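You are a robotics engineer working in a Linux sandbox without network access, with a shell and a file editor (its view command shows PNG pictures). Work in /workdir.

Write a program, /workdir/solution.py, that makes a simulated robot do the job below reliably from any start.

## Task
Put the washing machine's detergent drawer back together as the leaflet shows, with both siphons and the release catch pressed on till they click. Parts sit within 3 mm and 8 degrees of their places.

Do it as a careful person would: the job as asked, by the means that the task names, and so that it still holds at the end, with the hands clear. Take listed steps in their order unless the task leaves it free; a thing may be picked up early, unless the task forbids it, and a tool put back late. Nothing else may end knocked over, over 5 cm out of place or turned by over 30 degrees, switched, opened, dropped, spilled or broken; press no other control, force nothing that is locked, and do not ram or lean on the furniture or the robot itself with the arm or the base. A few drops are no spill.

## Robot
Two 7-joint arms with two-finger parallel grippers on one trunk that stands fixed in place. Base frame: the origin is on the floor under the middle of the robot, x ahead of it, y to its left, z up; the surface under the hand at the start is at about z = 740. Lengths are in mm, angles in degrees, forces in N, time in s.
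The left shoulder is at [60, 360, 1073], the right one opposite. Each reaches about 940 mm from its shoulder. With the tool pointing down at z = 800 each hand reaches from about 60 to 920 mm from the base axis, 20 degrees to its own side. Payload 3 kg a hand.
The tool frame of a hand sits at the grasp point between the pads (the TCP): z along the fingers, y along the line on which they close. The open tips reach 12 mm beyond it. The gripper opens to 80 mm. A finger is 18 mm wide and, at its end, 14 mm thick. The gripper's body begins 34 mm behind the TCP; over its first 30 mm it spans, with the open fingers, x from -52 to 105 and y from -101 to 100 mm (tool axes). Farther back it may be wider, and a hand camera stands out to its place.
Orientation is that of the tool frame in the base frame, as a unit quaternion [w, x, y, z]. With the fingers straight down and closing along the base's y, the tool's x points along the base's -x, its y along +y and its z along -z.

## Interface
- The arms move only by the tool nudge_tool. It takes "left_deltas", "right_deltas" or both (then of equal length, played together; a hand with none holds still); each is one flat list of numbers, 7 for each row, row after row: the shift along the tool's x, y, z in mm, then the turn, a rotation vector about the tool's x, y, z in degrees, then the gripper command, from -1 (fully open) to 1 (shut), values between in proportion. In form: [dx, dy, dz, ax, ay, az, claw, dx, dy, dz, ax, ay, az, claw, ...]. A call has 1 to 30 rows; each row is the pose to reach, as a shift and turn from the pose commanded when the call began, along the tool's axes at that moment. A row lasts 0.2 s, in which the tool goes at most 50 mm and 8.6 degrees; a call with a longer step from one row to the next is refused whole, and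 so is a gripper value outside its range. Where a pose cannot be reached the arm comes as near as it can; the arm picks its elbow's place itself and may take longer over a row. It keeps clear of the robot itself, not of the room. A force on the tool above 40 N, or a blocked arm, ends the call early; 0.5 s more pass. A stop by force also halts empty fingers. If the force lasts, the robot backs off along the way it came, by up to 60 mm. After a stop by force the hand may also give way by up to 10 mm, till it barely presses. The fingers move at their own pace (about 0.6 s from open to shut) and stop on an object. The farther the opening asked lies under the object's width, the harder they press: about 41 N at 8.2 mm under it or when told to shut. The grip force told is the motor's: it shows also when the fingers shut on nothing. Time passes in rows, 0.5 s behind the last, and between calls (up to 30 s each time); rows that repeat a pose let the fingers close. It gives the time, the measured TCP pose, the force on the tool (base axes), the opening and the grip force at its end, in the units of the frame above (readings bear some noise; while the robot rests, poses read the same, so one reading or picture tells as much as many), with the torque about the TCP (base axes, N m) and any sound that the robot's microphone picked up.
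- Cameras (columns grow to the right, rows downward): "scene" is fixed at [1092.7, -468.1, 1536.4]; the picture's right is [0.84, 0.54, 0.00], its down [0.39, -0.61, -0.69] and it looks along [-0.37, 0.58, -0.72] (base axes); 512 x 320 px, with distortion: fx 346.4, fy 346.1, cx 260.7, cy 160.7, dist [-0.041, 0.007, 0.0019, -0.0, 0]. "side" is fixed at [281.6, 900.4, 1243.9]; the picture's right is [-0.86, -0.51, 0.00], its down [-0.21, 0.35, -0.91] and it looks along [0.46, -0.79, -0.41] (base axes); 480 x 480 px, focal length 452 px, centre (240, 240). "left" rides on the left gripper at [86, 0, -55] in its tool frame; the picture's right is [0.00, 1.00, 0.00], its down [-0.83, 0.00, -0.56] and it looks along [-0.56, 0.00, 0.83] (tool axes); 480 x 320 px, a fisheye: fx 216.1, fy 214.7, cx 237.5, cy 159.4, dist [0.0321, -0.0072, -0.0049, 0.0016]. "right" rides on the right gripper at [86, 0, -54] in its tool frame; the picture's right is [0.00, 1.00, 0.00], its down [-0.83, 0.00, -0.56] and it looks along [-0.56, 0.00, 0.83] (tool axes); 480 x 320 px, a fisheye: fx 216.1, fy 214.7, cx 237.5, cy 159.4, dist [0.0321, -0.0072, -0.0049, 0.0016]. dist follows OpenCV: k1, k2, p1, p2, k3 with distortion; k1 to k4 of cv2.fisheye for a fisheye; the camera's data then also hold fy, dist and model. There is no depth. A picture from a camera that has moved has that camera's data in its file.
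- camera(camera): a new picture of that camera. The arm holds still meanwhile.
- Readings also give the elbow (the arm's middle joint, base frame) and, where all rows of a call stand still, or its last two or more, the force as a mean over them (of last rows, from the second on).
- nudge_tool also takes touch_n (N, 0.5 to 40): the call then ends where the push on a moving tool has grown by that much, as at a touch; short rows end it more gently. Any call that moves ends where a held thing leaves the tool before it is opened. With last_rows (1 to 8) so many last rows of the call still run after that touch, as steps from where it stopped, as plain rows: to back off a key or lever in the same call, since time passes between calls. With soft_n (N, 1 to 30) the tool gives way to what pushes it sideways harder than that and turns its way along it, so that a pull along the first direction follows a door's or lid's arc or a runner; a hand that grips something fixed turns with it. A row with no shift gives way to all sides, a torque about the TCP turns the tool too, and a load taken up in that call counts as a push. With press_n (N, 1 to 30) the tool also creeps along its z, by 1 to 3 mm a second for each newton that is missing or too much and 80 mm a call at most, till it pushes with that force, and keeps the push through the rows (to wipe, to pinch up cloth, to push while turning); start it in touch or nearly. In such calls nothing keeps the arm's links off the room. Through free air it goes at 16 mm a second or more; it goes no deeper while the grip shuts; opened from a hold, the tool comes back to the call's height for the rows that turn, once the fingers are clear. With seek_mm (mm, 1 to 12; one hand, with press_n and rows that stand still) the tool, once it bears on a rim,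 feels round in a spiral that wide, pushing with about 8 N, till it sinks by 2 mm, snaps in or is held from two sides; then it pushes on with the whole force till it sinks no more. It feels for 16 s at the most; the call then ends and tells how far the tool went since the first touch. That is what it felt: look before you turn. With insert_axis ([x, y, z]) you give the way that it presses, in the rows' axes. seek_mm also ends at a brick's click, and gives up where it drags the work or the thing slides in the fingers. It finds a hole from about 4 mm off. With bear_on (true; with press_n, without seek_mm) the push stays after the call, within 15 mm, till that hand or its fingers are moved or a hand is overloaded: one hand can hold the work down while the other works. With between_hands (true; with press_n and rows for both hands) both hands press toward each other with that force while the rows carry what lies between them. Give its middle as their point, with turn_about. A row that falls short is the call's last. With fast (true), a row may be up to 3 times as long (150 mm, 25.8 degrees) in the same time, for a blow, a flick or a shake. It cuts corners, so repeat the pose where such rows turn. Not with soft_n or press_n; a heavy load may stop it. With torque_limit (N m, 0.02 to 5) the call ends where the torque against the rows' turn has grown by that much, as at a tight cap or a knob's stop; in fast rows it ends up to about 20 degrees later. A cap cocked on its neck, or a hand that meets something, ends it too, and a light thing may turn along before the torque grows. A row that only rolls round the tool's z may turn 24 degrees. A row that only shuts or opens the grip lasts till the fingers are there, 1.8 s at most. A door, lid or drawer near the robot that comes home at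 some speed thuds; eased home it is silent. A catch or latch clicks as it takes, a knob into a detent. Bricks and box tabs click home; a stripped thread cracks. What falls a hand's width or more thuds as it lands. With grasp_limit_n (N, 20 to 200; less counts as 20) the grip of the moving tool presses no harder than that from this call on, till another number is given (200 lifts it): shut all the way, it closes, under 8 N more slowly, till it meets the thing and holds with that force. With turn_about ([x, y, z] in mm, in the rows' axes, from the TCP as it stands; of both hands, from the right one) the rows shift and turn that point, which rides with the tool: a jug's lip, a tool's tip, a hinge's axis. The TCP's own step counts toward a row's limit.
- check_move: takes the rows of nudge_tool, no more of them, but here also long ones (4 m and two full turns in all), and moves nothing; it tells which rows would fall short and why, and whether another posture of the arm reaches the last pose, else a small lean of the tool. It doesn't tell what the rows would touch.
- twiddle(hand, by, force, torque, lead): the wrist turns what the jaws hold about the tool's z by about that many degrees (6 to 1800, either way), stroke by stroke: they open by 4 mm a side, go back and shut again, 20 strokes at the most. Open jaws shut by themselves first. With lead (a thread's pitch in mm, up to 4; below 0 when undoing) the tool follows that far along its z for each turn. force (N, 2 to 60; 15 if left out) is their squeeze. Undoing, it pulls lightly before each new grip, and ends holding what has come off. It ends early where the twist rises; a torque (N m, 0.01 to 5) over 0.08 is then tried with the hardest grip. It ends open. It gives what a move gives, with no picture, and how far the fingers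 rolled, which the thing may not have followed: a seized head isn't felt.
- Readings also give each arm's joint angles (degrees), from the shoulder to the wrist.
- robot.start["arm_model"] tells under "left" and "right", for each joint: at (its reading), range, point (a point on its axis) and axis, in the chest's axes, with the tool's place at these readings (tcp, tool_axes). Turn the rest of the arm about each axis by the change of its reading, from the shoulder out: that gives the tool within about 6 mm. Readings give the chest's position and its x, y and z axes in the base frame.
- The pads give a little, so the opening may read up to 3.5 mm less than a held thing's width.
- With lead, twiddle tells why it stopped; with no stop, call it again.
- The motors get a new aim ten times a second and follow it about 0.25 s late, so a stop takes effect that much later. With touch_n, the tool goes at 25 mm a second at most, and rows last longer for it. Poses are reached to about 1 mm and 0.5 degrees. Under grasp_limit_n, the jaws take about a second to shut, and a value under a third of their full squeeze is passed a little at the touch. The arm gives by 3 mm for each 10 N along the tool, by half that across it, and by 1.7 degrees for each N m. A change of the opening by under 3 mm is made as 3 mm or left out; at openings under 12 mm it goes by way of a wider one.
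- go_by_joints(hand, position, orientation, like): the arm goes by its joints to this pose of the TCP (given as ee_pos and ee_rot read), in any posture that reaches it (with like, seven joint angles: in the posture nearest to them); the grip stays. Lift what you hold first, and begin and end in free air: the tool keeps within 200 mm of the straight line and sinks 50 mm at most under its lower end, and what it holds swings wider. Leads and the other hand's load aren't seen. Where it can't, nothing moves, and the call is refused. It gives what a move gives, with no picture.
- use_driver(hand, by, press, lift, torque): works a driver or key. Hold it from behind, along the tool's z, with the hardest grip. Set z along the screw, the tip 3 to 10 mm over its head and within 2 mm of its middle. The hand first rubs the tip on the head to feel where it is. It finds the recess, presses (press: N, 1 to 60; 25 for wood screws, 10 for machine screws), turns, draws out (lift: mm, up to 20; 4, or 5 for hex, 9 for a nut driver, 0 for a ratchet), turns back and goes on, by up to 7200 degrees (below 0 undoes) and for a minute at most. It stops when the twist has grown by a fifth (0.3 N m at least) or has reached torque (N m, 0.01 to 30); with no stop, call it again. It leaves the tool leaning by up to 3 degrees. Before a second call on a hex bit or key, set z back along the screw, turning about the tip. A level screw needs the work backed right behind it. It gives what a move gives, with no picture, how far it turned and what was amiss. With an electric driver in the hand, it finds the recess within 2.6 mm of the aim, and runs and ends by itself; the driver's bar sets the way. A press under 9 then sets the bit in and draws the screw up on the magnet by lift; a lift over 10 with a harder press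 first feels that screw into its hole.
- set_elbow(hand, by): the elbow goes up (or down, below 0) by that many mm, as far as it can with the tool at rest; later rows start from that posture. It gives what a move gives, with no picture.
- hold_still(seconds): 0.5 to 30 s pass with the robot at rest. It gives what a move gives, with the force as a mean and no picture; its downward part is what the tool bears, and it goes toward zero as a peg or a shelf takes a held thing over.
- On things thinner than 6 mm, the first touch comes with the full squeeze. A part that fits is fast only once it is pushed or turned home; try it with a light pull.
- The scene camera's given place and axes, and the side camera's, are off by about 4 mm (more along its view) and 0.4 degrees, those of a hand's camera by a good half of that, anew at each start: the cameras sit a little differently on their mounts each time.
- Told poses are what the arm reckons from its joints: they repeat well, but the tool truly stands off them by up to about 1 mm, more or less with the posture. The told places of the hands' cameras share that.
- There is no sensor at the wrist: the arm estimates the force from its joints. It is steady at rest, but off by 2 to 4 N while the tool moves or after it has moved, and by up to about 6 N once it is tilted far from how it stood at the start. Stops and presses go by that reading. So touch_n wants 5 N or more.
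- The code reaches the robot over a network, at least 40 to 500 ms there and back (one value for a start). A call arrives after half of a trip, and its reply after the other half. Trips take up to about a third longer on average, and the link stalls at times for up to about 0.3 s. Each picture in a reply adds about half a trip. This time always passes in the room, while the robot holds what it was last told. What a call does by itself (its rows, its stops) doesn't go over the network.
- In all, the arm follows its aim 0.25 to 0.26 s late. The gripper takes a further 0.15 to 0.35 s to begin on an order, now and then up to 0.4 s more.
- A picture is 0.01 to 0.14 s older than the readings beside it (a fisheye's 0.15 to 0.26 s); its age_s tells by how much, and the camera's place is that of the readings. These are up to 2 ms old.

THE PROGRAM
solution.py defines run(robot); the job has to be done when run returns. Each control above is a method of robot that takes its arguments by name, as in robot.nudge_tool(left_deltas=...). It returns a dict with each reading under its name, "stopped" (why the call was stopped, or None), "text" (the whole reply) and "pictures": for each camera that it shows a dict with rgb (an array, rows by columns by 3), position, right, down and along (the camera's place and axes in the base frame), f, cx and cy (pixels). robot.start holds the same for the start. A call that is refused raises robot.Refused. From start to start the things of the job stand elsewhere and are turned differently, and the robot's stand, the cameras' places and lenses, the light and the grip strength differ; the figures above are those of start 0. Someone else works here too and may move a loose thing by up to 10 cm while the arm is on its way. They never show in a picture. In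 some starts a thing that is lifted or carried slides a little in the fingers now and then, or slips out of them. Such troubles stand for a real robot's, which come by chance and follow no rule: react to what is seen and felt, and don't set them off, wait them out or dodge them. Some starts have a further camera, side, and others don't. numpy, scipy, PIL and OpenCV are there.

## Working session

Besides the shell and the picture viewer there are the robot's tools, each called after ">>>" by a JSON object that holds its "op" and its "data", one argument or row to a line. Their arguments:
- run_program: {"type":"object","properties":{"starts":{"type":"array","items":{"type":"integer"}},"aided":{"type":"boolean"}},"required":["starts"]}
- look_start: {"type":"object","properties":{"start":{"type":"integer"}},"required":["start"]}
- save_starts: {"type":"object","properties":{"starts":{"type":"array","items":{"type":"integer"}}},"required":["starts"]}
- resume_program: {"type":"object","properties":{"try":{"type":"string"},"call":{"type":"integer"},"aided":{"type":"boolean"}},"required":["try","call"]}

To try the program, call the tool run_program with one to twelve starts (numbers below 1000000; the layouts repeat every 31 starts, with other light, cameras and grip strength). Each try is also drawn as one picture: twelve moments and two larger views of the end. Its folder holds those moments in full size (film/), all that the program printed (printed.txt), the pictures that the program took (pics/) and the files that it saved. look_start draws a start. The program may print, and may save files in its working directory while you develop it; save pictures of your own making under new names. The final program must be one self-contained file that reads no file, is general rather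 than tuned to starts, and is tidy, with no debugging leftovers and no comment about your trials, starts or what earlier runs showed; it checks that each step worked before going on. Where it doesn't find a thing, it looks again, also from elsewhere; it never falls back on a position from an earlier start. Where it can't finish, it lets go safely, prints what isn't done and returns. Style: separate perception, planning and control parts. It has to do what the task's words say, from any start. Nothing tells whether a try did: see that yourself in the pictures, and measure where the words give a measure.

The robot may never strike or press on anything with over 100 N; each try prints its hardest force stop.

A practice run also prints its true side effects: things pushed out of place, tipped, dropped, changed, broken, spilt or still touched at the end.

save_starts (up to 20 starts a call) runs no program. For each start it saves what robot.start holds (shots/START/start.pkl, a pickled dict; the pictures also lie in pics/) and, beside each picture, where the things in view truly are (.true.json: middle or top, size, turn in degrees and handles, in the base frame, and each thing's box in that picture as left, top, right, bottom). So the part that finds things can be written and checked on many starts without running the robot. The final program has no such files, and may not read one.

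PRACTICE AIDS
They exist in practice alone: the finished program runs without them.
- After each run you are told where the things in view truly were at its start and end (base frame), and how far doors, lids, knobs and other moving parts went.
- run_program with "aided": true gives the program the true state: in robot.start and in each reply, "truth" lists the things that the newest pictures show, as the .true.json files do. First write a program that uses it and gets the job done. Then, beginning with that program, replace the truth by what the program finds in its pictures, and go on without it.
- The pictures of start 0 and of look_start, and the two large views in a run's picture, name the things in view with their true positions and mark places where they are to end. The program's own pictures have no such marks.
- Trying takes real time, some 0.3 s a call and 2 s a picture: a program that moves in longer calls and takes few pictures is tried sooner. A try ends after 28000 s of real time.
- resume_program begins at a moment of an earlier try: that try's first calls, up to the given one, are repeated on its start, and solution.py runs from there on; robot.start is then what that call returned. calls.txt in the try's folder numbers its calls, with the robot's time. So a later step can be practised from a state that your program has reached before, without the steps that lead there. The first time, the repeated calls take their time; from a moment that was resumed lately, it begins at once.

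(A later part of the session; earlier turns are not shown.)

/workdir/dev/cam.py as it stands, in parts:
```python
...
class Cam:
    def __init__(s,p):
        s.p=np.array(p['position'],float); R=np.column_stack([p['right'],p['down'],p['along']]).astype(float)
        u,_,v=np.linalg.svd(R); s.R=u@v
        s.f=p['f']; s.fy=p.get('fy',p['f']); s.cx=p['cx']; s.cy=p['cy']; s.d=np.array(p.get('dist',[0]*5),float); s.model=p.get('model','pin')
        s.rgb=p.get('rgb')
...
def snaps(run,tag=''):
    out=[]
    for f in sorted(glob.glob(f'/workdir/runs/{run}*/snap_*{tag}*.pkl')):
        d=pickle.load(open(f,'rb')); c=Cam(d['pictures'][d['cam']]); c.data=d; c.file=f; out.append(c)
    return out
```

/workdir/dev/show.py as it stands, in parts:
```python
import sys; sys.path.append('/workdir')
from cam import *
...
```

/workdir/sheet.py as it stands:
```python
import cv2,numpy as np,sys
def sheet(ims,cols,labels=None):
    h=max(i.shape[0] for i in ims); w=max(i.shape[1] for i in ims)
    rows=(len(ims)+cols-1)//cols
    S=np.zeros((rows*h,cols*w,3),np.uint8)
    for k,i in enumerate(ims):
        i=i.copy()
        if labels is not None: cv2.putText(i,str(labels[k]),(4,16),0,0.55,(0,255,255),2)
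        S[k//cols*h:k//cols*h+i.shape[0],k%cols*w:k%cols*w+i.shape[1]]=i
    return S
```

```bash
mkdir -p /workdir/src; cd /workdir/src; cat > 00_geometry.py <<'E'
"""Puts a washing machine's detergent drawer together, in the order of its leaflet.

Lengths are in mm, angles in degrees and forces in N; a pose is a 4 x 4 matrix.
The file has five parts: geometry, the things of the job, perception, planning and control.
"""
import heapq
import itertools
from dataclasses import dataclass

import cv2
import numpy as np
from scipy.spatial.transform import Rotation

cv2.setNumThreads(1)

# ======================================================================================
# Geometry
# ======================================================================================

X, Y, Z = np.eye(3)


def unit(v):
    v = np.asarray(v, float)
    return v / (np.linalg.norm(v, axis=-1, keepdims=True) + 1e-12)


def frame(rotation=np.eye(3), position=(0, 0, 0)):
    pose = np.eye(4)
    pose[:3, :3], pose[:3, 3] = rotation, position
    return pose


def shift(*offset):
    return frame(position=np.ravel(offset))


def turn(axis, angle=1.0):
    return frame(cv2.Rodrigues(np.radians(angle) * np.asarray(axis, float))[0])


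def twist(delta):
    """The pose for a shift and a rotation vector."""
    return shift(delta[:3]) @ turn(delta[3:])


def untwist(pose):
    return np.r_[pose[:3, 3], Rotation.from_matrix(pose[:3, :3]).as_rotvec(degrees=True)]


def inverse(pose):
    return frame(pose[:3, :3].T, -pose[:3, :3].T @ pose[:3, 3])


def apply(pose, points):
    return np.asarray(points, float) @ pose[:3, :3].T + pose[:3, 3]


def apart(a, b):
    """The distance and the angle between two poses."""
    delta = untwist(inverse(a) @ b)
    return np.linalg.norm(delta[:3]), np.linalg.norm(delta[3:])


def heading(vector):
    return np.degrees(np.arctan2(vector[1], vector[0]))


def wrap(angle):
    return (angle + 180) % 360 - 180


class Shape:
    """A rigid union of boxes (x0, x1, y0, y1, z0, z1, fillet) and upright cylinders
    (x, y, radius, z0, z1, bore at the bottom, bore at the top, fillet at the top)."""

    def __init__(self, boxes=(), cylinders=(), marks=(), spacing=None):
        self.boxes = np.array([(*b, 0)[:7] for b in boxes], float).reshape(-1, 7)
        self.cylinders = np.array([(*c, 0, 0, 0)[:8] for c in cylinders], float).reshape(-1, 8)
        x, y, r, z0, z1 = self.cylinders.T[:5]
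        self.low = np.vstack([self.boxes[:, 0:6:2], np.c_[x - r, y - r, z0]])
        self.high = np.vstack([self.boxes[:, 1:6:2], np.c_[x + r, y + r, z1]])
        self.middle = (self.low.min(0) + self.high.max(0)) / 2
        self.size = self.high.max(0) - self.low.min(0)
        self.hulls = [np.array(list(itertools.product(*zip(b[0:6:2], b[1:6:2])))) for b in self.boxes]
        self.hulls += [np.vstack([(x, y, z) + r * circle(16) for z in (z0, z1)])
                       for x, y, r, z0, z1 in self.cylinders[:, :5]]
        self.corners = np.vstack(self.hulls)
        if spacing:
            self._sample_edges(spacing, marks)

    def _sample_edges(self, spacing, marks):
        """Points on the convex edges: centre of the fillet, tangent, both faces' normals, fillet, owner."""
        rows = []

        def add(points, tangent, first, second, fillet, owner):
            points = np.atleast_2d(points)
            vectors = [np.broadcast_to(v, points.shape) for v in (tangent, first, second)]
            rows.append(np.c_[points, *vectors, np.tile([fillet, owner], (len(points), 1))])

        def spread(start, end):
            count = max(1, round((end - start) / spacing))
            return start + (end - start) * (np.arange(count)[:, None] + 0.5) / count

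        axes = np.eye(3)
        for owner, box in enumerate(self.boxes):
            low, high = box[0:6:2] + box[6], box[1:6:2] - box[6]
            for i, s, t in itertools.product(range(3), (-1, 1), (-1, 1)):
                j, k = (i + 1) % 3, (i + 2) % 3
                foot = axes[j] * (high if s > 0 else low)[j] + axes[k] * (high if t > 0 else low)[k]
                add(foot + axes[i] * spread(low[i], high[i]), axes[i], s * axes[j], t * axes[k], box[6], owner)
        for owner, (x, y, r, z0, z1, below, above, fillet) in enumerate(self.cylinders, len(self.boxes)):
            rims = (r, z0, 1, -Z, 0), (r - fillet, z1 - fillet, 1, Z, fillet), (below, z0, -1, -Z, 0), (above, z1, -1, Z, 0)
            for radius, z, outward, face, rounding in rims:
                if radius:
                    out = circle(max(12, round(2 * np.pi * radius / spacing)))
                    add((x, y, z) + radius * out, np.cross(Z, out), face, outward * out, rounding, owner)
            for sign in (-1, 1):
                add((x, y, 0) + Z * spread(z0, z1 - fillet), sign * Z, 0, 0, r, owner)
        edges = np.vstack(rows)
        first, second = edges[:, 6:9], edges[:, 9:12]
        corner = edges[:, :3] + edges[:, 12:13] * (first + second)
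        covered = self.contains(corner + 0.3 * (first - second)) | self.contains(corner + 0.3 * (second - first))
        rows = [edges[~covered | ~first.any(1)]]
        for start, end, normal in marks:
            way = np.subtract(end, start)
            add(start + unit(way) * spread(0, np.linalg.norm(way)), unit(way), normal, normal, 0, -1)
        self.edges = np.vstack(rows)

    def contains(self, points):
        inside = ((points[:, None] > self.low) & (points[:, None] < self.high)).all(2)
        radial = np.linalg.norm(points[:, None, :2] - self.cylinders[:, :2], axis=2)
        inside[:, len(self.boxes):] &= radial < self.cylinders[:, 2]
        return inside.any(1)

    def hides(self, points, eye, margin, owners=None):
        """Which points the shape, grown by margin, hides from the eye."""
        way = (eye - points + 1e-9)[:, None]
        a, b = (self.low - margin - points[:, None]) / way, (self.high + margin - points[:, None]) / way
        enter, leave = np.minimum(a, b).max(2), np.maximum(a, b).min(2)
        n = len(self.boxes)
        offset, flat = points[:, None, :2] - self.cylinders[:, :2], way[..., :2]
        speed = (flat ** 2).sum(2)
        nearest = -(offset * flat).sum(2) / speed
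        half = nearest ** 2 - ((offset ** 2).sum(2) - (self.cylinders[:, 2] + margin) ** 2) / speed
        half = np.sqrt(np.maximum(half, 0))
        enter[:, n:], leave[:, n:] = np.maximum(enter[:, n:], nearest - half), np.minimum(leave[:, n:], nearest + half)
        hit = (enter < leave) & (leave > 0) & (enter < 1)
        if owners is not None:
            hit &= owners[:, None] != np.arange(hit.shape[1])
        return hit.any(1)

    def outline(self, eye):
        """The edge points seen from the eye, with their tangents, the directions across them
        (outward at a contour), whether they lie on a contour, and their rows in self.edges."""
        core, tangent, first, second = np.split(self.edges[:, :12], 4, axis=1)
        sight = unit(eye - core)
        facing = np.c_[(first * sight).sum(1), (second * sight).sum(1)] > 0
        across = np.cross(tangent, sight)
        seen = (facing.any(1) | ~first.any(1)) & (np.linalg.norm(across, axis=1) > 0.3)
        across = unit(across) * np.where((across * (first + second)).sum(1, keepdims=True) < 0, -1, 1)
        contour = ~facing.all(1)
        points = core + self.edges[:, 12:13] * np.where(contour[:, None], across, unit(first + second))
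        index = np.flatnonzero(seen)
        index = index[~self.hides(points[index], eye, -0.2, self.edges[index, 13])]
        return points[index], tangent[index], across[index], contour[index], index


def circle(count):
    angles = np.arange(count) * 2 * np.pi / count
    return np.c_[np.cos(angles), np.sin(angles), np.zeros(count)]


E
cat > 10_things.py <<'E'
# ======================================================================================
# The things of the job
# ======================================================================================

def mirrored(x0, x1, y0, y1, *rest):
    """A box and its mirror image across y = 0."""
    return [(x0, x1, y0, y1, *rest), (x0, x1, -y1, -y0, *rest)]


def guide(x, y):
    """The four ribs that guide a plate across the channel with its middle at y."""
    return [(x + dx - 2, x + dx + 2, y + dy - 2.5, y + dy + 2.5, 3, 38) for dx in (-4.75, 4.75) for dy in (-20.5, 20.5)]


SHELL = Shape(
    [(-120, 120, -75, 75, 0, 3), (-120, -117, -75, 75, 3, 40), *mirrored(-117, 120, 72, 75, 3, 40),
     *mirrored(-117, 120, 23, 26, 3, 40), (-28.5, -25.5, -23, 23, 3, 40), (61.5, 64.5, -23, 23, 3, 40),
     (-44.5, -41.5, 26, 72, 3, 40), (117, 120, -72, 72, 3, 10), *guide(0, -49), *guide(88, 49),
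     (87, 105, -4, 4, 3, 40), (-126, -120, -30, 30, 0, 40), (-132, -126, -38, 38, 0, 40)],
    [(-70, 0, 5, 3, 28), (15, 0, 5, 3, 28), (-70, 0, 15, 3, 3.3), (15, 0, 15, 3, 3.3)], spacing=4)
SIPHON = Shape(cylinders=[(0, 0, 9.5, 0, 29, 5.5, 0, 2)], spacing=1.5)
COVER = Shape([(-88.5, 88.5, -26, 26, 6, 9), *mirrored(-86, 86, 20, 22, 0, 6)],
              [(x, 0, 16, 9, 20, 0, 12) for x in (-42.5, 42.5)], spacing=3)
CATCH = Shape([(-19, 19, -13, 13, 14, 22, 2), (-13, 13, -8, 8, 0, 14)], spacing=1.5)
PLATE = Shape([(-2, 2, -22.5, 22.5, 0, 43), (-6, 6, -16, 16, 43, 57, 1.5)], spacing=2)
BASKET = Shape([(-34.5, 34.5, -22, 22, 0, 2), *mirrored(-34.5, 34.5, 19.5, 22, 2, 34),
                (-34.5, -32, -19.5, 19.5, 2, 34), (32, 34.5, -19.5, 19.5, 2, 34), (-1.5, 1.5, -19.5, 19.5, 2, 39),
                (-6, 6, -16, 16, 39, 55, 1.5)], spacing=2)
PANEL = Shape([(-16, 0, -85, 85, 0, 66, 3), (0, 13, -45, 45, 40, 44), *mirrored(0, 13, 39, 45, 0, 40),
               *mirrored(8, 13, 32, 39, 0, 40)], spacing=3)
BLOCK = Shape([(-60, 60, -30, 30, 0, 6), *[(x - 4, x + 4, -30, 30, 6, 20) for x in (-42, -28, 28, 42)]], spacing=3)


def gripper(opening):
    """The hand in its tool frame. The first two boxes are the finger tips."""
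    o = opening / 2
    return Shape([*mirrored(-9, 9, o, o + 14, -5, 12), *mirrored(-10, 10, o + 8, o + 20, -14, -5),
                  *mirrored(-11, 11, o + 11, o + 26, -34, -14), (-21, 21, -103, 103, -100, -34),
                  (-52, -21, -17, 17, -84, -43), (73, 106, -15, 15, -83, -47), (21, 73, -5, 5, -97, -65),
                  (-68, 46, -78, 46, -155, -100), (-48, 48, -48, 48, -250, -155)])


E
cat > 20_perception.py <<'E'
# ======================================================================================
# Perception
# ======================================================================================

class Unknown:
    """A pose that is being estimated: base @ twist(delta) @ tail, where delta has the spread sigma."""

    def __init__(self, base, sigma, tail=np.eye(4), shape=None):
        self.base, self.sigma, self.tail, self.shape = base, np.array(sigma, float), tail, shape
        self.delta = np.zeros(6)
        self.support = self.count = 0
        self.spread = self.sigma

    @property
    def pivot(self):
        return self.base @ twist(self.delta)

    @property
    def pose(self):
        return self.pivot @ self.tail


class View:
    """A picture of a hand's fisheye camera."""
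    FIELD = np.radians(61)
    ARM_ERROR = (0.5, 0.5, 0.5, 0.08, 0.08, 0.08)

    def __init__(self, picture, mount, hands):
        axes = Rotation.from_matrix(np.column_stack([picture[k] for k in ("right", "down", "along")]))
        self.own = Unknown(frame(axes.as_matrix(), picture["position"]), self.ARM_ERROR)
        self.mount, self.hands, self.rgb = mount, hands, picture["rgb"]
        self.focal = np.array([picture["f"], picture["fy"]])
        self.centre = np.array([picture["cx"], picture["cy"]])
        self.lens = np.r_[np.array(picture["dist"])[::-1], 1]
        smooth = cv2.GaussianBlur(self.rgb.astype(np.float32) / 255, (0, 0), 0.6)
        self.lab = cv2.cvtColor(smooth, cv2.COLOR_RGB2Lab)

    @property
    def pose(self):
        return self.own.base @ twist(self.own.delta + self.mount.delta)

    def project(self, points):
        """The pixels of points, and whether they lie in the picture."""
        local = apply(inverse(self.pose), points)
        radius = np.hypot(local[..., 0], local[..., 1]) + 1e-9
        angle = np.arctan2(radius, local[..., 2])
        pixels = self.centre + self.focal * local[..., :2] * (angle * np.polyval(self.lens, angle ** 2) / radius)[..., None]
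        inside = (pixels > 3) & (pixels < np.array(self.rgb.shape[1::-1]) - 4)
        return pixels, (angle < self.FIELD) & inside.all(-1)

    def sees(self, points, others=(), margin=1.5):
        """Which points are in the picture and hidden neither by a hand nor by the other (shape, pose) pairs."""
        seen = self.project(points)[1]
        for shape, pose in (*self.hands, *others):
            back = inverse(pose)
            seen[seen] = ~shape.hides(apply(back, points[seen]), apply(back, self.pose[:3, 3]), margin)
        return seen

    def find_edges(self, points, tangent, across, span):
        """How many pixels across each model edge the picture's edge lies, and how clear it is."""
        scale = np.linalg.norm(points - self.pose[:3, 3], axis=1, keepdims=True) / self.focal[0]
        pixel, normal, side = self.project(np.stack([points, points + across * scale, points + tangent * scale]))[0]
        steps = np.arange(-span - 1, span + 1.01, 0.5)
        lines = pixel[:, None] + steps[:, None] * (normal - pixel)[:, None]
        profile = sum(sample(self.lab, lines + k * (side - pixel)[:, None]) for k in (-1, 0, 1)) / 3
        slope = np.linalg.norm(profile[:, 2:] - profile[:, :-2], axis=2)
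        left, peak, right = slope[:, :-2], slope[:, 1:-1], slope[:, 2:]
        merit = np.sqrt(peak) * np.exp(-(steps[2:-2] / span) ** 2) * ((peak > left) & (peak >= right))
        rows, best = np.arange(len(points)), merit.argmax(1)
        left, peak, right = left[rows, best], peak[rows, best], right[rows, best]
        offset = steps[2:-2][best] + 0.25 * np.clip((right - left) / (2 * peak - left - right + 1e-6), -1, 1)
        return offset, (merit.max(1) > 0) * peak ** 2 / (peak ** 2 + 3.0 ** 2), scale


def sample(image, pixels):
    return cv2.remap(image, pixels.astype(np.float32), None, cv2.INTER_LINEAR, borderMode=cv2.BORDER_REPLICATE)


def edge_terms(body, view, others, span):
    """The offsets of a body's visible edges in a view, their clarity, and their derivatives by both poses."""
    pose = body.pose
    points, tangent, across, contour, index = body.shape.outline(apply(inverse(pose), view.pose[:3, 3]))
    points, tangent, across = apply(pose, points), tangent @ pose[:3, :3].T, across @ pose[:3, :3].T
    seen = view.sees(points, others)
    if not seen.any():
        return None
    points, tangent, across = points[seen], tangent[seen], across[seen]
    offset, clarity, scale = view.find_edges(points, tangent, across, span)
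    clarity *= np.where(contour[seen] | (body.shape.edges[index[seen], 12] == 0), 1, 0.15)

    def derivative(about):
        moment = np.radians(np.cross(points - about[:3, 3], across))
        return np.c_[across @ about[:3, :3], moment @ about[:3, :3]] / scale
    return offset, clarity, derivative(body.pivot), -derivative(view.pose), index[seen]


def fit(bodies, views, others=(), spans=(5, 4, 3, 2, 1.5, 1.5), cameras=False, mounts=False):
    """Moves the bodies, and if asked the cameras and their mounts, till the models' edges meet the pictures'."""
    unknowns = [*bodies, *(v.own for v in views if cameras), *{id(v.mount): v.mount for v in views if mounts}.values()]
    slot = {id(u): slice(6 * k, 6 * k + 6) for k, u in enumerate(unknowns)}
    prior = np.concatenate([u.sigma for u in unknowns]) ** -2
    for span in spans:
        matrix, pull = np.diag(prior), -prior * np.concatenate([u.delta for u in unknowns])
        for body in bodies:
            body.support = body.count = 0
            around = [*others, *((b.shape, b.pose) for b in bodies if b is not body)]
            for view in views:
                terms = edge_terms(body, view, around, span)
                if terms is None:
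                    continue
                offset, clarity, by_body, by_camera = terms[:4]
                jacobian = np.zeros((len(offset), len(prior)))
                for unknown, block in ((body, by_body), (view.own, by_camera), (view.mount, by_camera)):
                    if id(unknown) in slot:
                        jacobian[:, slot[id(unknown)]] = block
                weighted = jacobian.T * (clarity / (1 + (offset / (0.5 * span)) ** 2) ** 2)
                matrix += weighted @ jacobian
                pull += weighted @ offset
                body.support += (clarity * np.exp(-offset ** 2)).sum()
                body.count += len(offset)
        covariance = np.linalg.inv(matrix)
        step = covariance @ pull
        for unknown in unknowns:
            unknown.delta = unknown.delta + step[slot[id(unknown)]]
            unknown.spread = np.sqrt(np.diag(covariance)[slot[id(unknown)]])


E
cd ../dev; cat > lib.py <<'E'
import glob,pickle,sys,os
os.environ.setdefault('OPENBLAS_NUM_THREADS','1')
sys.path.append('/workdir')
_src=''.join(open(f).read() for f in sorted(glob.glob('/workdir/src/[0-9]*.py')))
open('/workdir/tmp/all.py','w').write(_src)
exec(compile(_src,'/workdir/tmp/all.py','exec'))
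from sheet import sheet
def toolpose(d,h):
    q=d[h+'_ee_rot']; return frame(Rotation.from_quat([q[1],q[2],q[3],q[0]]).as_matrix(),d[h+'_ee_pos'])
def newmounts(): return {h:Unknown(np.eye(4),(2,2,2,.3,.3,.3)) for h in('left','right')}
def load(run,tag='',mounts=None):
    mounts=mounts or newmounts(); V=[]
    for f in sorted(glob.glob(f'/workdir/runs/{run}*/snap_*{tag}*.pkl')):
        d=pickle.load(open(f,'rb')); h=d['cam']
        v=View(d['pictures'][h],mounts[h],[(gripper(d[k+'_opening']),toolpose(d,k)) for k in('left','right')]); v.data=d; v.hand=h; V.append(v)
    return V
def virt(v,t,half,n,items=(),others=(),gamma=0.8,up=Z):
    t=np.asarray(t,float); c=v.pose[:3,3]; a=unit(t-c); ex=unit(np.cross(a,up)); ey=np.cross(a,ex)
    hw,hh=half if isinstance(half,tuple) else (half,half); res=2*hw/n
    u,w=np.meshgrid(np.arange(-hw,hw,res),np.arange(-hh,hh,res))
    px=v.project(t+u[...,None]*ex+w[...,None]*ey)[0].astype(np.float32)
    im=cv2.remap(v.rgb[...,::-1].copy(),px,None,cv2.INTER_CUBIC); im=(255*(im/255.)**gamma).astype(np.uint8)
    for k,(shape,pose) in enumerate(items):
        p=apply(pose,shape.outline(apply(inverse(pose),c))[0]); p=p[v.sees(p,[*others,*(x for j,x in enumerate(items) if j!=k)])]
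        q=(p-c)/((p-c)@a)[:,None]*np.linalg.norm(t-c)
        for x,y in zip((q@ex+hw)/res,(q@ey+hh)/res): cv2.circle(im,(int(round(x*4)),int(round(y*4))),4,[(0,0,255),(255,0,255),(0,255,0)][k%3],-1,cv2.LINE_AA,2)
    return im
def save(name,ims,cols,labels=None): cv2.imwrite(f'/workdir/tmp/{name}.png',sheet(ims,cols,labels if labels is not None else list(range(len(ims)))))
def dims(bodyviews,span=2,others=()):
    """linear solve for face offsets; bodyviews: list of (Unknown, views)"""
    sh=bodyviews[0][0].shape; nb=len(sh.boxes); n=6*nb+7*len(sh.cylinders)
    A=np.eye(n)/3**2; b=np.zeros(n)
    for body,views in bodyviews:
      for v in views:
        t=edge_terms(body,v,others,span)
        if t is None: continue
        off,cl,jb,_,idx=t; E=sh.edges[idx]; m=jb[:,:3]@body.tail[:3,:3]; J=np.zeros((len(off),n))
        for i,e in enumerate(E):
            o=int(e[13])
            if o<0: continue
            if o<nb:
                for nn in (e[6:9],e[9:12]):
                    ax=int(np.abs(nn).argmax()); J[i,6*o+2*ax+(nn[ax]>0)]=m[i,ax]
            else:
                k=6*nb+7*(o-nb); J[i,k:k+2]=m[i,:2]
                if not e[6:9].any(): J[i,k+2]=np.linalg.norm(m[i])
                else:
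                    J[i,k+3+(e[8]>0)]=m[i,2]; c=sh.cylinders[o-nb]; rad=unit(np.r_[e[:2]-c[:2],0])
                    J[i,k+2 if rad@e[9:12]>0 else k+5+(e[8]>0)]=m[i]@rad
        w=cl/(1+(off/(0.5*span))**2)**2; A+=(J.T*w)@J; b+=(J.T*w)@off
    x=np.linalg.solve(A,b); s=np.sqrt(np.diag(np.linalg.inv(A)))
    f=lambda v,k: f'{v+x[k]:7.1f}'+(' ' if s[k]<.3 else '~' if s[k]<1 else '?')
    for o,bx in enumerate(sh.boxes): print('box',o,*[f(bx[k],6*o+k) for k in range(6)],'  d',np.round(x[6*o:6*o+6],1))
    for o,c in enumerate(sh.cylinders): print('cyl',o,*[f(c[k],6*nb+7*o+k) for k in range(7)])
np.set_printoptions(suppress=True,precision=2,linewidth=170)
E
cat > t1.py <<'E'
from lib import *
import time
V=load('006')
b=Unknown(shift(613,23,740)@turn(Z,-15)@shift(6,0,0),(20,20,.05,.02,.02,10),shape=SHELL)
t=time.time()
fit([b],V,spans=(5,4,3,3,2),mounts=True); fit([b],V,spans=(2,2,1.5,1.5),cameras=True,mounts=True)
print(time.time()-t,b.delta,b.support/b.count,'mount',V[0].mount.delta,V[0].mount.spread)
for v in V: print(v.own.delta)
dims([(b,V)])
save('a',[virt(V[k],apply(b.pose,c),(95,70),900,[(SHELL,b.pose)],gamma=1) for k,c in((3,(-70,0,30)),(5,(60,0,30)),(8,(70,0,30)),(9,(-90,0,30)))],2)
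E
python3 t1.py
```

```text
Traceback (most recent call last):
  File "/workdir/dev/t1.py", line 7, in <module>
    print(time.time()-t,b.delta,b.support/b.count,'mount',V[0].mount.delta,V[0].mount.spread)
                                ~~~~~~~~~^~~~~~~~
ZeroDivisionError: division by zero
```

View /workdir/tmp/a.png

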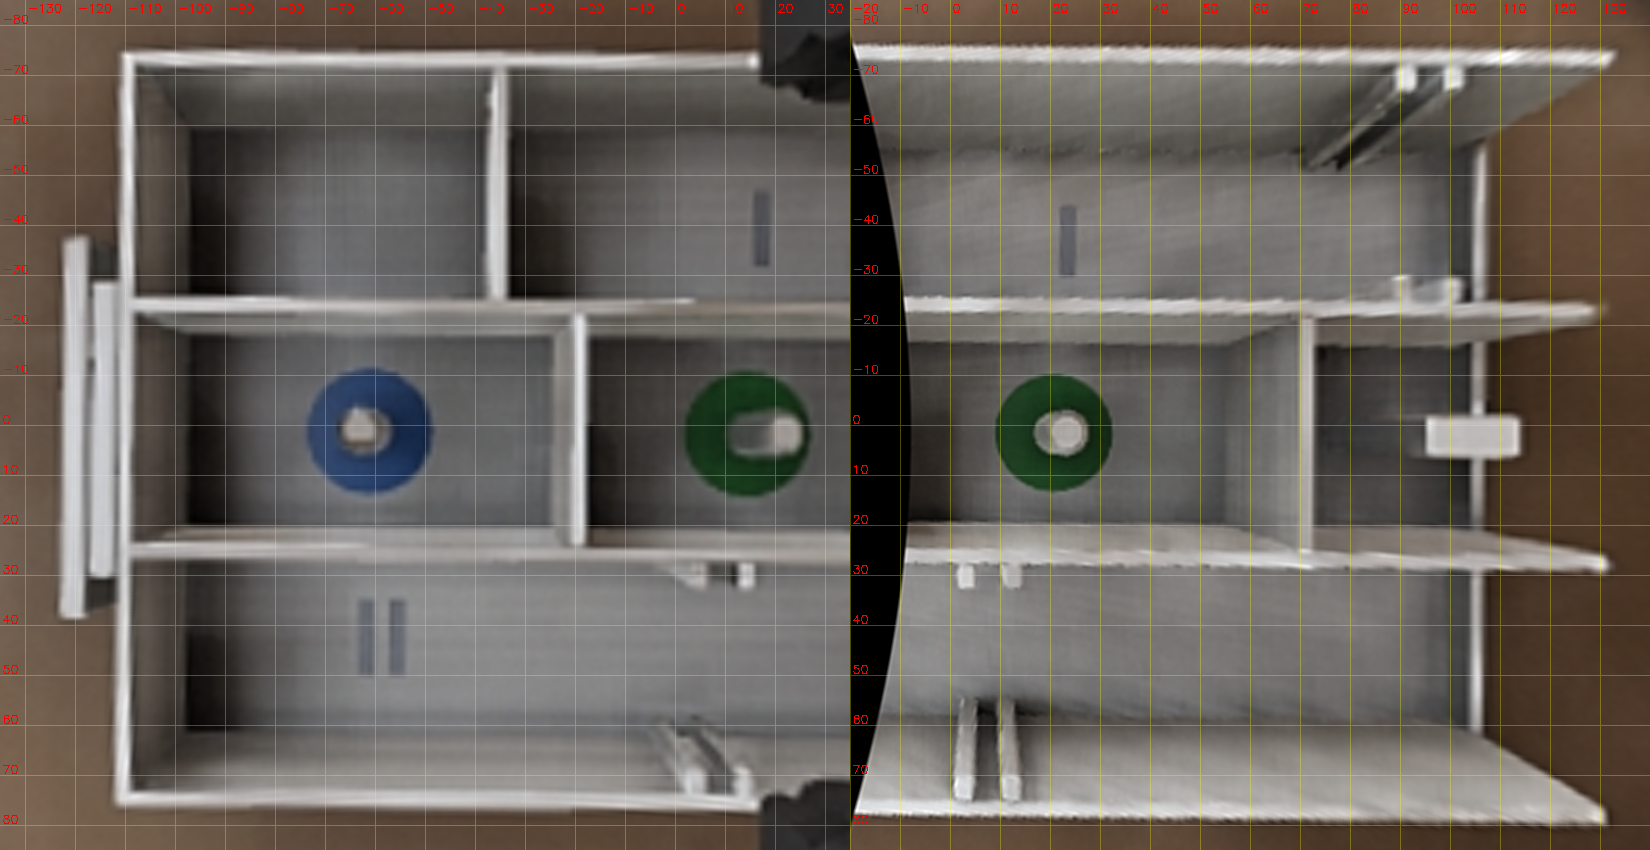

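```bash
cd /workdir/dev; sed -i 's/hit = (enter < leave) & (leave > 0) & (enter < 1)/hit = (enter < leave) \& (leave > 0) \& (leave < 1)/' ../src/00_geometry.py; python3 t1.py
```

```text
1.2552316188812256 [-0.54 -0.46 -0.    0.01 -0.03 -0.42] 0.5460076733162994 mount [ 0.6  -1.72  1.66  0.28  0.18  0.04] [0.21 0.16 0.14 0.04 0.05 0.07]
[-0.05 -0.16 -0.51 -0.01  0.    0.03]
[-0.3  -0.02 -0.72  0.01 -0.03 -0.04]
[-0.16  0.06  0.31  0.05  0.01 -0.06]
[-0.11  0.02  0.53  0.01  0.02 -0.08]
[-0.29 -0.43  0.33  0.03  0.01 -0.05]
[-0.32 -0.26  0.57 -0.01 -0.01 -0.03]
[ 0.31 -0.08 -0.04 -0.02 -0.02 -0.  ]
[ 0.17 -0.2   0.07 -0.02 -0.02  0.03]
[-0.43 -0.07 -0.09 -0.02  0.02 -0.02]
[ 0.84  0.15  0.27  0.05  0.   -0.04]
[-0.24 -0.37 -0.11 -0.   -0.06 -0.04]
[ 0.47 -0.12 -0.1   0.05 -0.05  0.22]
[ 0.47  0.39 -0.1   0.03  0.07  0.06]
[-0.12  0.37  0.08 -0.01  0.03 -0.05]
[ 0.05  0.33 -0.52 -0.01 -0.01  0.06]
[-0.47  0.17 -0.31 -0.02  0.01  0.01]
[ 0.22  0.13  0.44 -0.07  0.04 -0.01]
box 0  -120.0    120.2    -74.7     75.1      0.3~     3.0?   d [-0.   0.2  0.3  0.1  0.3  0. ]
box 1  -119.9   -117.0    -74.9~    74.9      3.0?    39.8    d [ 0.1  0.   0.1 -0.1  0.  -0.2]
box 2  -117.0?   120.2     72.1     74.9      3.0?    40.1    d [ 0.   0.2  0.1 -0.1  0.   0.1]
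box 3  -117.0?   119.9~   -75.0    -72.1      3.0?    40.0    d [ 0.  -0.1  0.  -0.1  0.  -0. ]
box 4  -117.0?   120.1     23.0     25.9      3.0?    40.1    d [ 0.   0.1  0.  -0.1  0.   0.1]
box 5  -117.0?   119.8    -26.0    -23.0      3.0?    40.0    d [ 0.  -0.2  0.   0.   0.   0. ]
box 6   -28.5    -25.7    -23.0?    23.0?     3.0?    40.0    d [-0.  -0.2  0.   0.   0.  -0. ]
box 7    61.6     64.5    -23.0?    23.0?     3.0?    40.0    d [ 0.1 -0.   0.   0.   0.   0. ]
box 8   -44.6    -41.6     26.0?    72.0?     3.0?    40.0    d [-0.1 -0.1  0.   0.   0.   0. ]
box 9   117.2    120.1    -72.0?    72.0?     3.0?    10.1    d [0.2 0.1 0.  0.  0.  0.1]
box 10    -6.8     -3.0    -72.0?   -66.8      3.0?    38.0~   d [-0.  -0.2  0.   0.2  0.   0. ]
box 11    -6.6     -2.8    -30.8    -26.0?     3.0?    38.4~   d [ 0.1 -0.1  0.2  0.   0.   0.4]
box 12     2.6      6.6    -72.0?   -67.0      3.0?    38.3~   d [-0.2 -0.2  0.   0.   0.   0.3]
box 13     2.8      6.6    -30.9    -26.0?     3.0?    37.9~   d [ 0.  -0.2  0.1  0.   0.  -0.1]
box 14    81.2     85.4~    26.0?    31.1      3.0?    38.2~   d [-0.1  0.1  0.   0.1  0.   0.2]
box 15    81.1     84.9~    67.0     72.0?     3.0?    38.4~   d [-0.1 -0.3 -0.   0.   0.   0.4]
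box 16    90.5~    94.8~    26.0?    31.0      3.0?    38.2~   d [-0.3  0.   0.  -0.   0.   0.2]
box 17    90.7~    94.4~    67.2     72.0?     3.0?    38.4~   d [-0.1 -0.4  0.2  0.   0.   0.4]
box 18    86.8    104.8     -4.1      3.9      3.0?    39.7    d [-0.2 -0.2 -0.1 -0.1  0.  -0.3]
box 19  -126.0?  -120.0?   -29.8~    29.8     -0.3?    39.7~   d [ 0.   0.   0.2 -0.2 -0.3 -0.3]
box 20  -131.8   -126.1    -37.9     37.9     -0.1?    39.6    d [ 0.2 -0.1  0.1 -0.1 -0.1 -0.4]
cyl 0   -70.1      0.1      5.1      3.0?    28.2      0.0?     0.0?
cyl 1    15.1     -0.0      4.9      3.0?    28.1      0.0?     0.0?
cyl 2   -70.5      0.0     15.0      3.0?     3.0~     0.0?     0.0?
cyl 3    15.5     -0.1     14.9      3.0?     3.7~     0.0?     0.0?
```

```bash
cd /workdir/dev; cat > t2.py <<'E'
from lib import *
def tpose(t):
    n=t['name']; P=shift(t['centre'][0],t['centre'][1],t['foot_top_z'][0])@turn(Z,t['yaw'])
    if 'shell' in n: return SHELL,P@shift(6,0,0),np.eye(4)
    if 'cover' in n: return COVER,P,np.eye(4)
    if 'siphon' in n: return SIPHON,P,shift(14.5,0,9.5)@turn(Y,-90)
    if 'panel' in n: return PANEL,P@shift(1.5,0,0),np.eye(4)
    return {'release catch':CATCH,'liquid gate':PLATE,'fluff sieve':PLATE,'tab basket':BASKET,'slotted block':BLOCK}[n],P,np.eye(4)
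if __name__=='__main__':
  BV={}
  for run in ('007_start30','007_start10'):
    M=newmounts(); V=[v for v in load(run,'',M)][:40 if run[-2]=='3' else 38]
    T={t['name']:t for v in V for t in v.data['truth']}; T.pop('drawer leaflet',None)
    B={}
    for n,t in T.items():
        s,P,tail=tpose(t); B[n]=Unknown(P,(2,2,.05,.02,.02,2),tail,s)
    fit(list(B.values()),V,spans=(4,3,3,2),mounts=True); fit(list(B.values()),V,spans=(2,1.5,1.5),mounts=True,cameras=True)
    print({h:m.delta for h,m in M.items()})
    for n,b in B.items():
        print(n,b.delta,round(b.support/b.count,2))
        near=[v for v in V if np.linalg.norm(v.pose[:3,3]-b.pose[:3,3])<260]
        BV.setdefault(id(b.shape),[]).append((b,near,n))
  for k,l in BV.items():
    if l[0][0].shape is SHELL: continue
    print(l[0][2],[len(x[1]) for x in l]); dims([x[:2] for x in l])
  g=lambda s,i: BV[id(s)][i]
  ims=[]
  for s,i,ks,h in ((PANEL,1,(2,8,7),70),(COVER,0,(4,7),70),(CATCH,0,(3,),30),(PLATE,2,(0,2),40),(BASKET,1,(1,),45),(SIPHON,1,(4,),22)):
    b,vs,n=g(s,i); vs=[v for v in vs if np.degrees(np.arccos(unit(apply(b.pose,s.middle)-v.pose[:3,3])@v.pose[:3,2]))<8]
    ims+=[virt(vs[k],apply(b.pose,s.middle),h,480,[(s,b.pose)]) for k in ks]
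  save('a',ims,4)
E
python3 t2.py
```

```text
{'left': array([ 2.1 , -0.18, -2.55, -0.16,  0.4 , -0.05]), 'right': array([-0.52, -0.66, -3.46,  0.21, -0.02, -0.22])}
detergent drawer shell [ 0.29  0.68  0.13 -0.01 -0.02 -0.17] 0.59
liquid gate [-0.44  0.1  -0.01 -0.   -0.    1.17] 0.47
fluff sieve [ 0.02  0.62  0.03 -0.   -0.    0.85] 0.4
tab basket [-2.22  0.55  0.06 -0.   -0.   -0.05] 0.6
siphon cover [ 1.34  0.37 -0.    0.01  0.01 -0.33] 0.5
front panel [ 1.3   0.59  0.02  0.    0.   -0.15] 0.57
blue siphon [ 0.59  0.16 -0.04 -0.    0.    0.03] 0.75
green siphon [ 0.67 -0.42  0.05  0.    0.   -0.17] 0.67
release catch [-0.78 -0.27 -0.13 -0.    0.    0.41] 0.53
slotted block [ 0.3   0.71 -0.11  0.    0.01 -0.26] 0.52
{'left': array([ 1.47,  0.42,  2.4 , -0.03, -0.06, -0.03]), 'right': array([ 0.58,  2.36, -3.81,  0.08, -0.16, -0.04])}
detergent drawer shell [-0.93 -0.07  0.2   0.02  0.02  0.28] 0.51
liquid gate [-0.59 -0.22 -0.02 -0.    0.    1.04] 0.37
fluff sieve [-0.36  0.55  0.02 -0.   -0.    0.29] 0.32
tab basket [-0.67 -0.08  0.11 -0.01  0.   -0.54] 0.54
siphon cover [-0.41  0.76 -0.03  0.   -0.01 -0.4 ] 0.57
front panel [ 1.01  0.35  0.02  0.   -0.    0.25] 0.42
blue siphon [-0.13  0.51 -0.01 -0.    0.    3.03] 0.67
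green siphon [ 0.21  0.36 -0.04 -0.    0.    0.21] 0.56
release catch [-0.55 -0.01 -0.17 -0.   -0.    0.67] 0.41
slotted block [-0.16  0.15 -0.09 -0.    0.    0.26] 0.39
liquid gate [11, 17, 20, 22]
box 0    -2.0      2.0    -22.5     22.3     -0.0     43.1    d [ 0.  -0.   0.  -0.2 -0.   0.1]
box 1    -5.9      5.9    -15.7     15.6     43.0     56.8    d [ 0.1 -0.1  0.3 -0.4  0.  -0.2]
tab basket [8, 20]
box 0   -34.5     34.4    -22.0     21.8     -0.1      2.0?   d [ 0.  -0.1 -0.  -0.2 -0.1  0. ]
box 1   -34.5     34.4     19.2     22.0      2.0?    33.8    d [ 0.  -0.1 -0.3 -0.   0.  -0.2]
box 2   -34.8     34.5    -22.0    -19.3      2.0?    33.9    d [-0.3  0.  -0.   0.2  0.  -0.1]
box 3   -34.7    -31.6    -19.5?    19.5?     2.0?    33.5    d [-0.2  0.4  0.   0.   0.  -0.5]
box 4    31.6     34.6    -19.5?    19.5?     2.0?    33.7    d [-0.4  0.1  0.   0.   0.  -0.3]
box 5    -1.6      1.6    -19.3     19.1~     2.0?    39.0    d [-0.1  0.1  0.2 -0.4  0.   0. ]
box 6    -6.2      6.0    -15.7     15.7     39.3     54.4    d [-0.2 -0.   0.3 -0.3  0.3 -0.6]
siphon cover [14, 1]
box 0   -89.2     87.7    -26.1     26.2      6.8      8.7    d [-0.7 -0.8 -0.1  0.2  0.8 -0.3]
box 1   -85.9~    85.5~    20.7?    21.2~    -0.6~     6.0?   d [ 0.1 -0.5  0.7 -0.8 -0.6  0. ]
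box 2   -86.1?    86.0?   -21.2?   -20.1?     0.3?     6.0?   d [-0.1  0.   0.8 -0.1  0.3  0. ]
cyl 0   -42.4     -0.0     15.9      9.0?    20.0      0.0?    12.0?
cyl 1    42.8     -0.1     15.9      9.0?    19.9      0.0?    12.0?
front panel [6, 9]
box 0   -16.2      0.4    -84.8     84.9      0.1     65.8    d [-0.2  0.4  0.2 -0.1  0.1 -0.2]
box 1     0.0?    12.9    -44.8~    44.8     39.3     43.7    d [ 0.  -0.1  0.2 -0.2 -0.7 -0.3]
box 2     0.0?    12.7     38.0?    45.0      0.7?    40.0?   d [ 0.  -0.3 -1.  -0.   0.7  0. ]
box 3     0.0?    12.7    -44.7    -39.2?     0.6~    40.0?   d [ 0.  -0.3  0.3 -0.2  0.6  0. ]
box 4     8.1~    12.9     31.5     39.0?     0.9~    40.0?   d [ 0.1 -0.1 -0.5  0.   0.9  0. ]
box 5     8.3~    13.0    -39.0?   -31.6      0.5~    40.0?   d [0.3 0.  0.  0.4 0.5 0. ]
blue siphon [12, 19, 0, 24]
cyl 0     0.0      0.0      9.4      0.0     29.0      5.5?     0.0?
release catch [18, 18]
box 0   -18.9     18.9    -12.9     12.9     13.4     21.9    d [ 0.1 -0.1  0.1 -0.1 -0.6 -0.1]
box 1   -13.2     13.1     -8.3      7.9      0.2     14.0?   d [-0.2  0.1 -0.3 -0.1  0.2  0. ]
slotted block [13, 22]
box 0   -60.0     59.9    -30.1     30.0      0.6      5.5    d [-0.  -0.1 -0.1 -0.   0.6 -0.5]
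box 1   -45.9    -37.9    -30.0     29.9      6.0?    19.7    d [ 0.1  0.1 -0.  -0.1  0.  -0.3]
box 2   -32.1    -24.2    -29.9     29.9      6.0?    19.7    d [-0.1 -0.2  0.1 -0.1  0.  -0.3]
box 3    24.1     32.0    -30.0     29.8      6.0?    19.7    d [ 0.1  0.   0.  -0.2  0.  -0.3]
box 4    37.9     45.8    -29.9     29.8      6.0?    19.9    d [-0.1 -0.2  0.1 -0.2  0.  -0.1]
```

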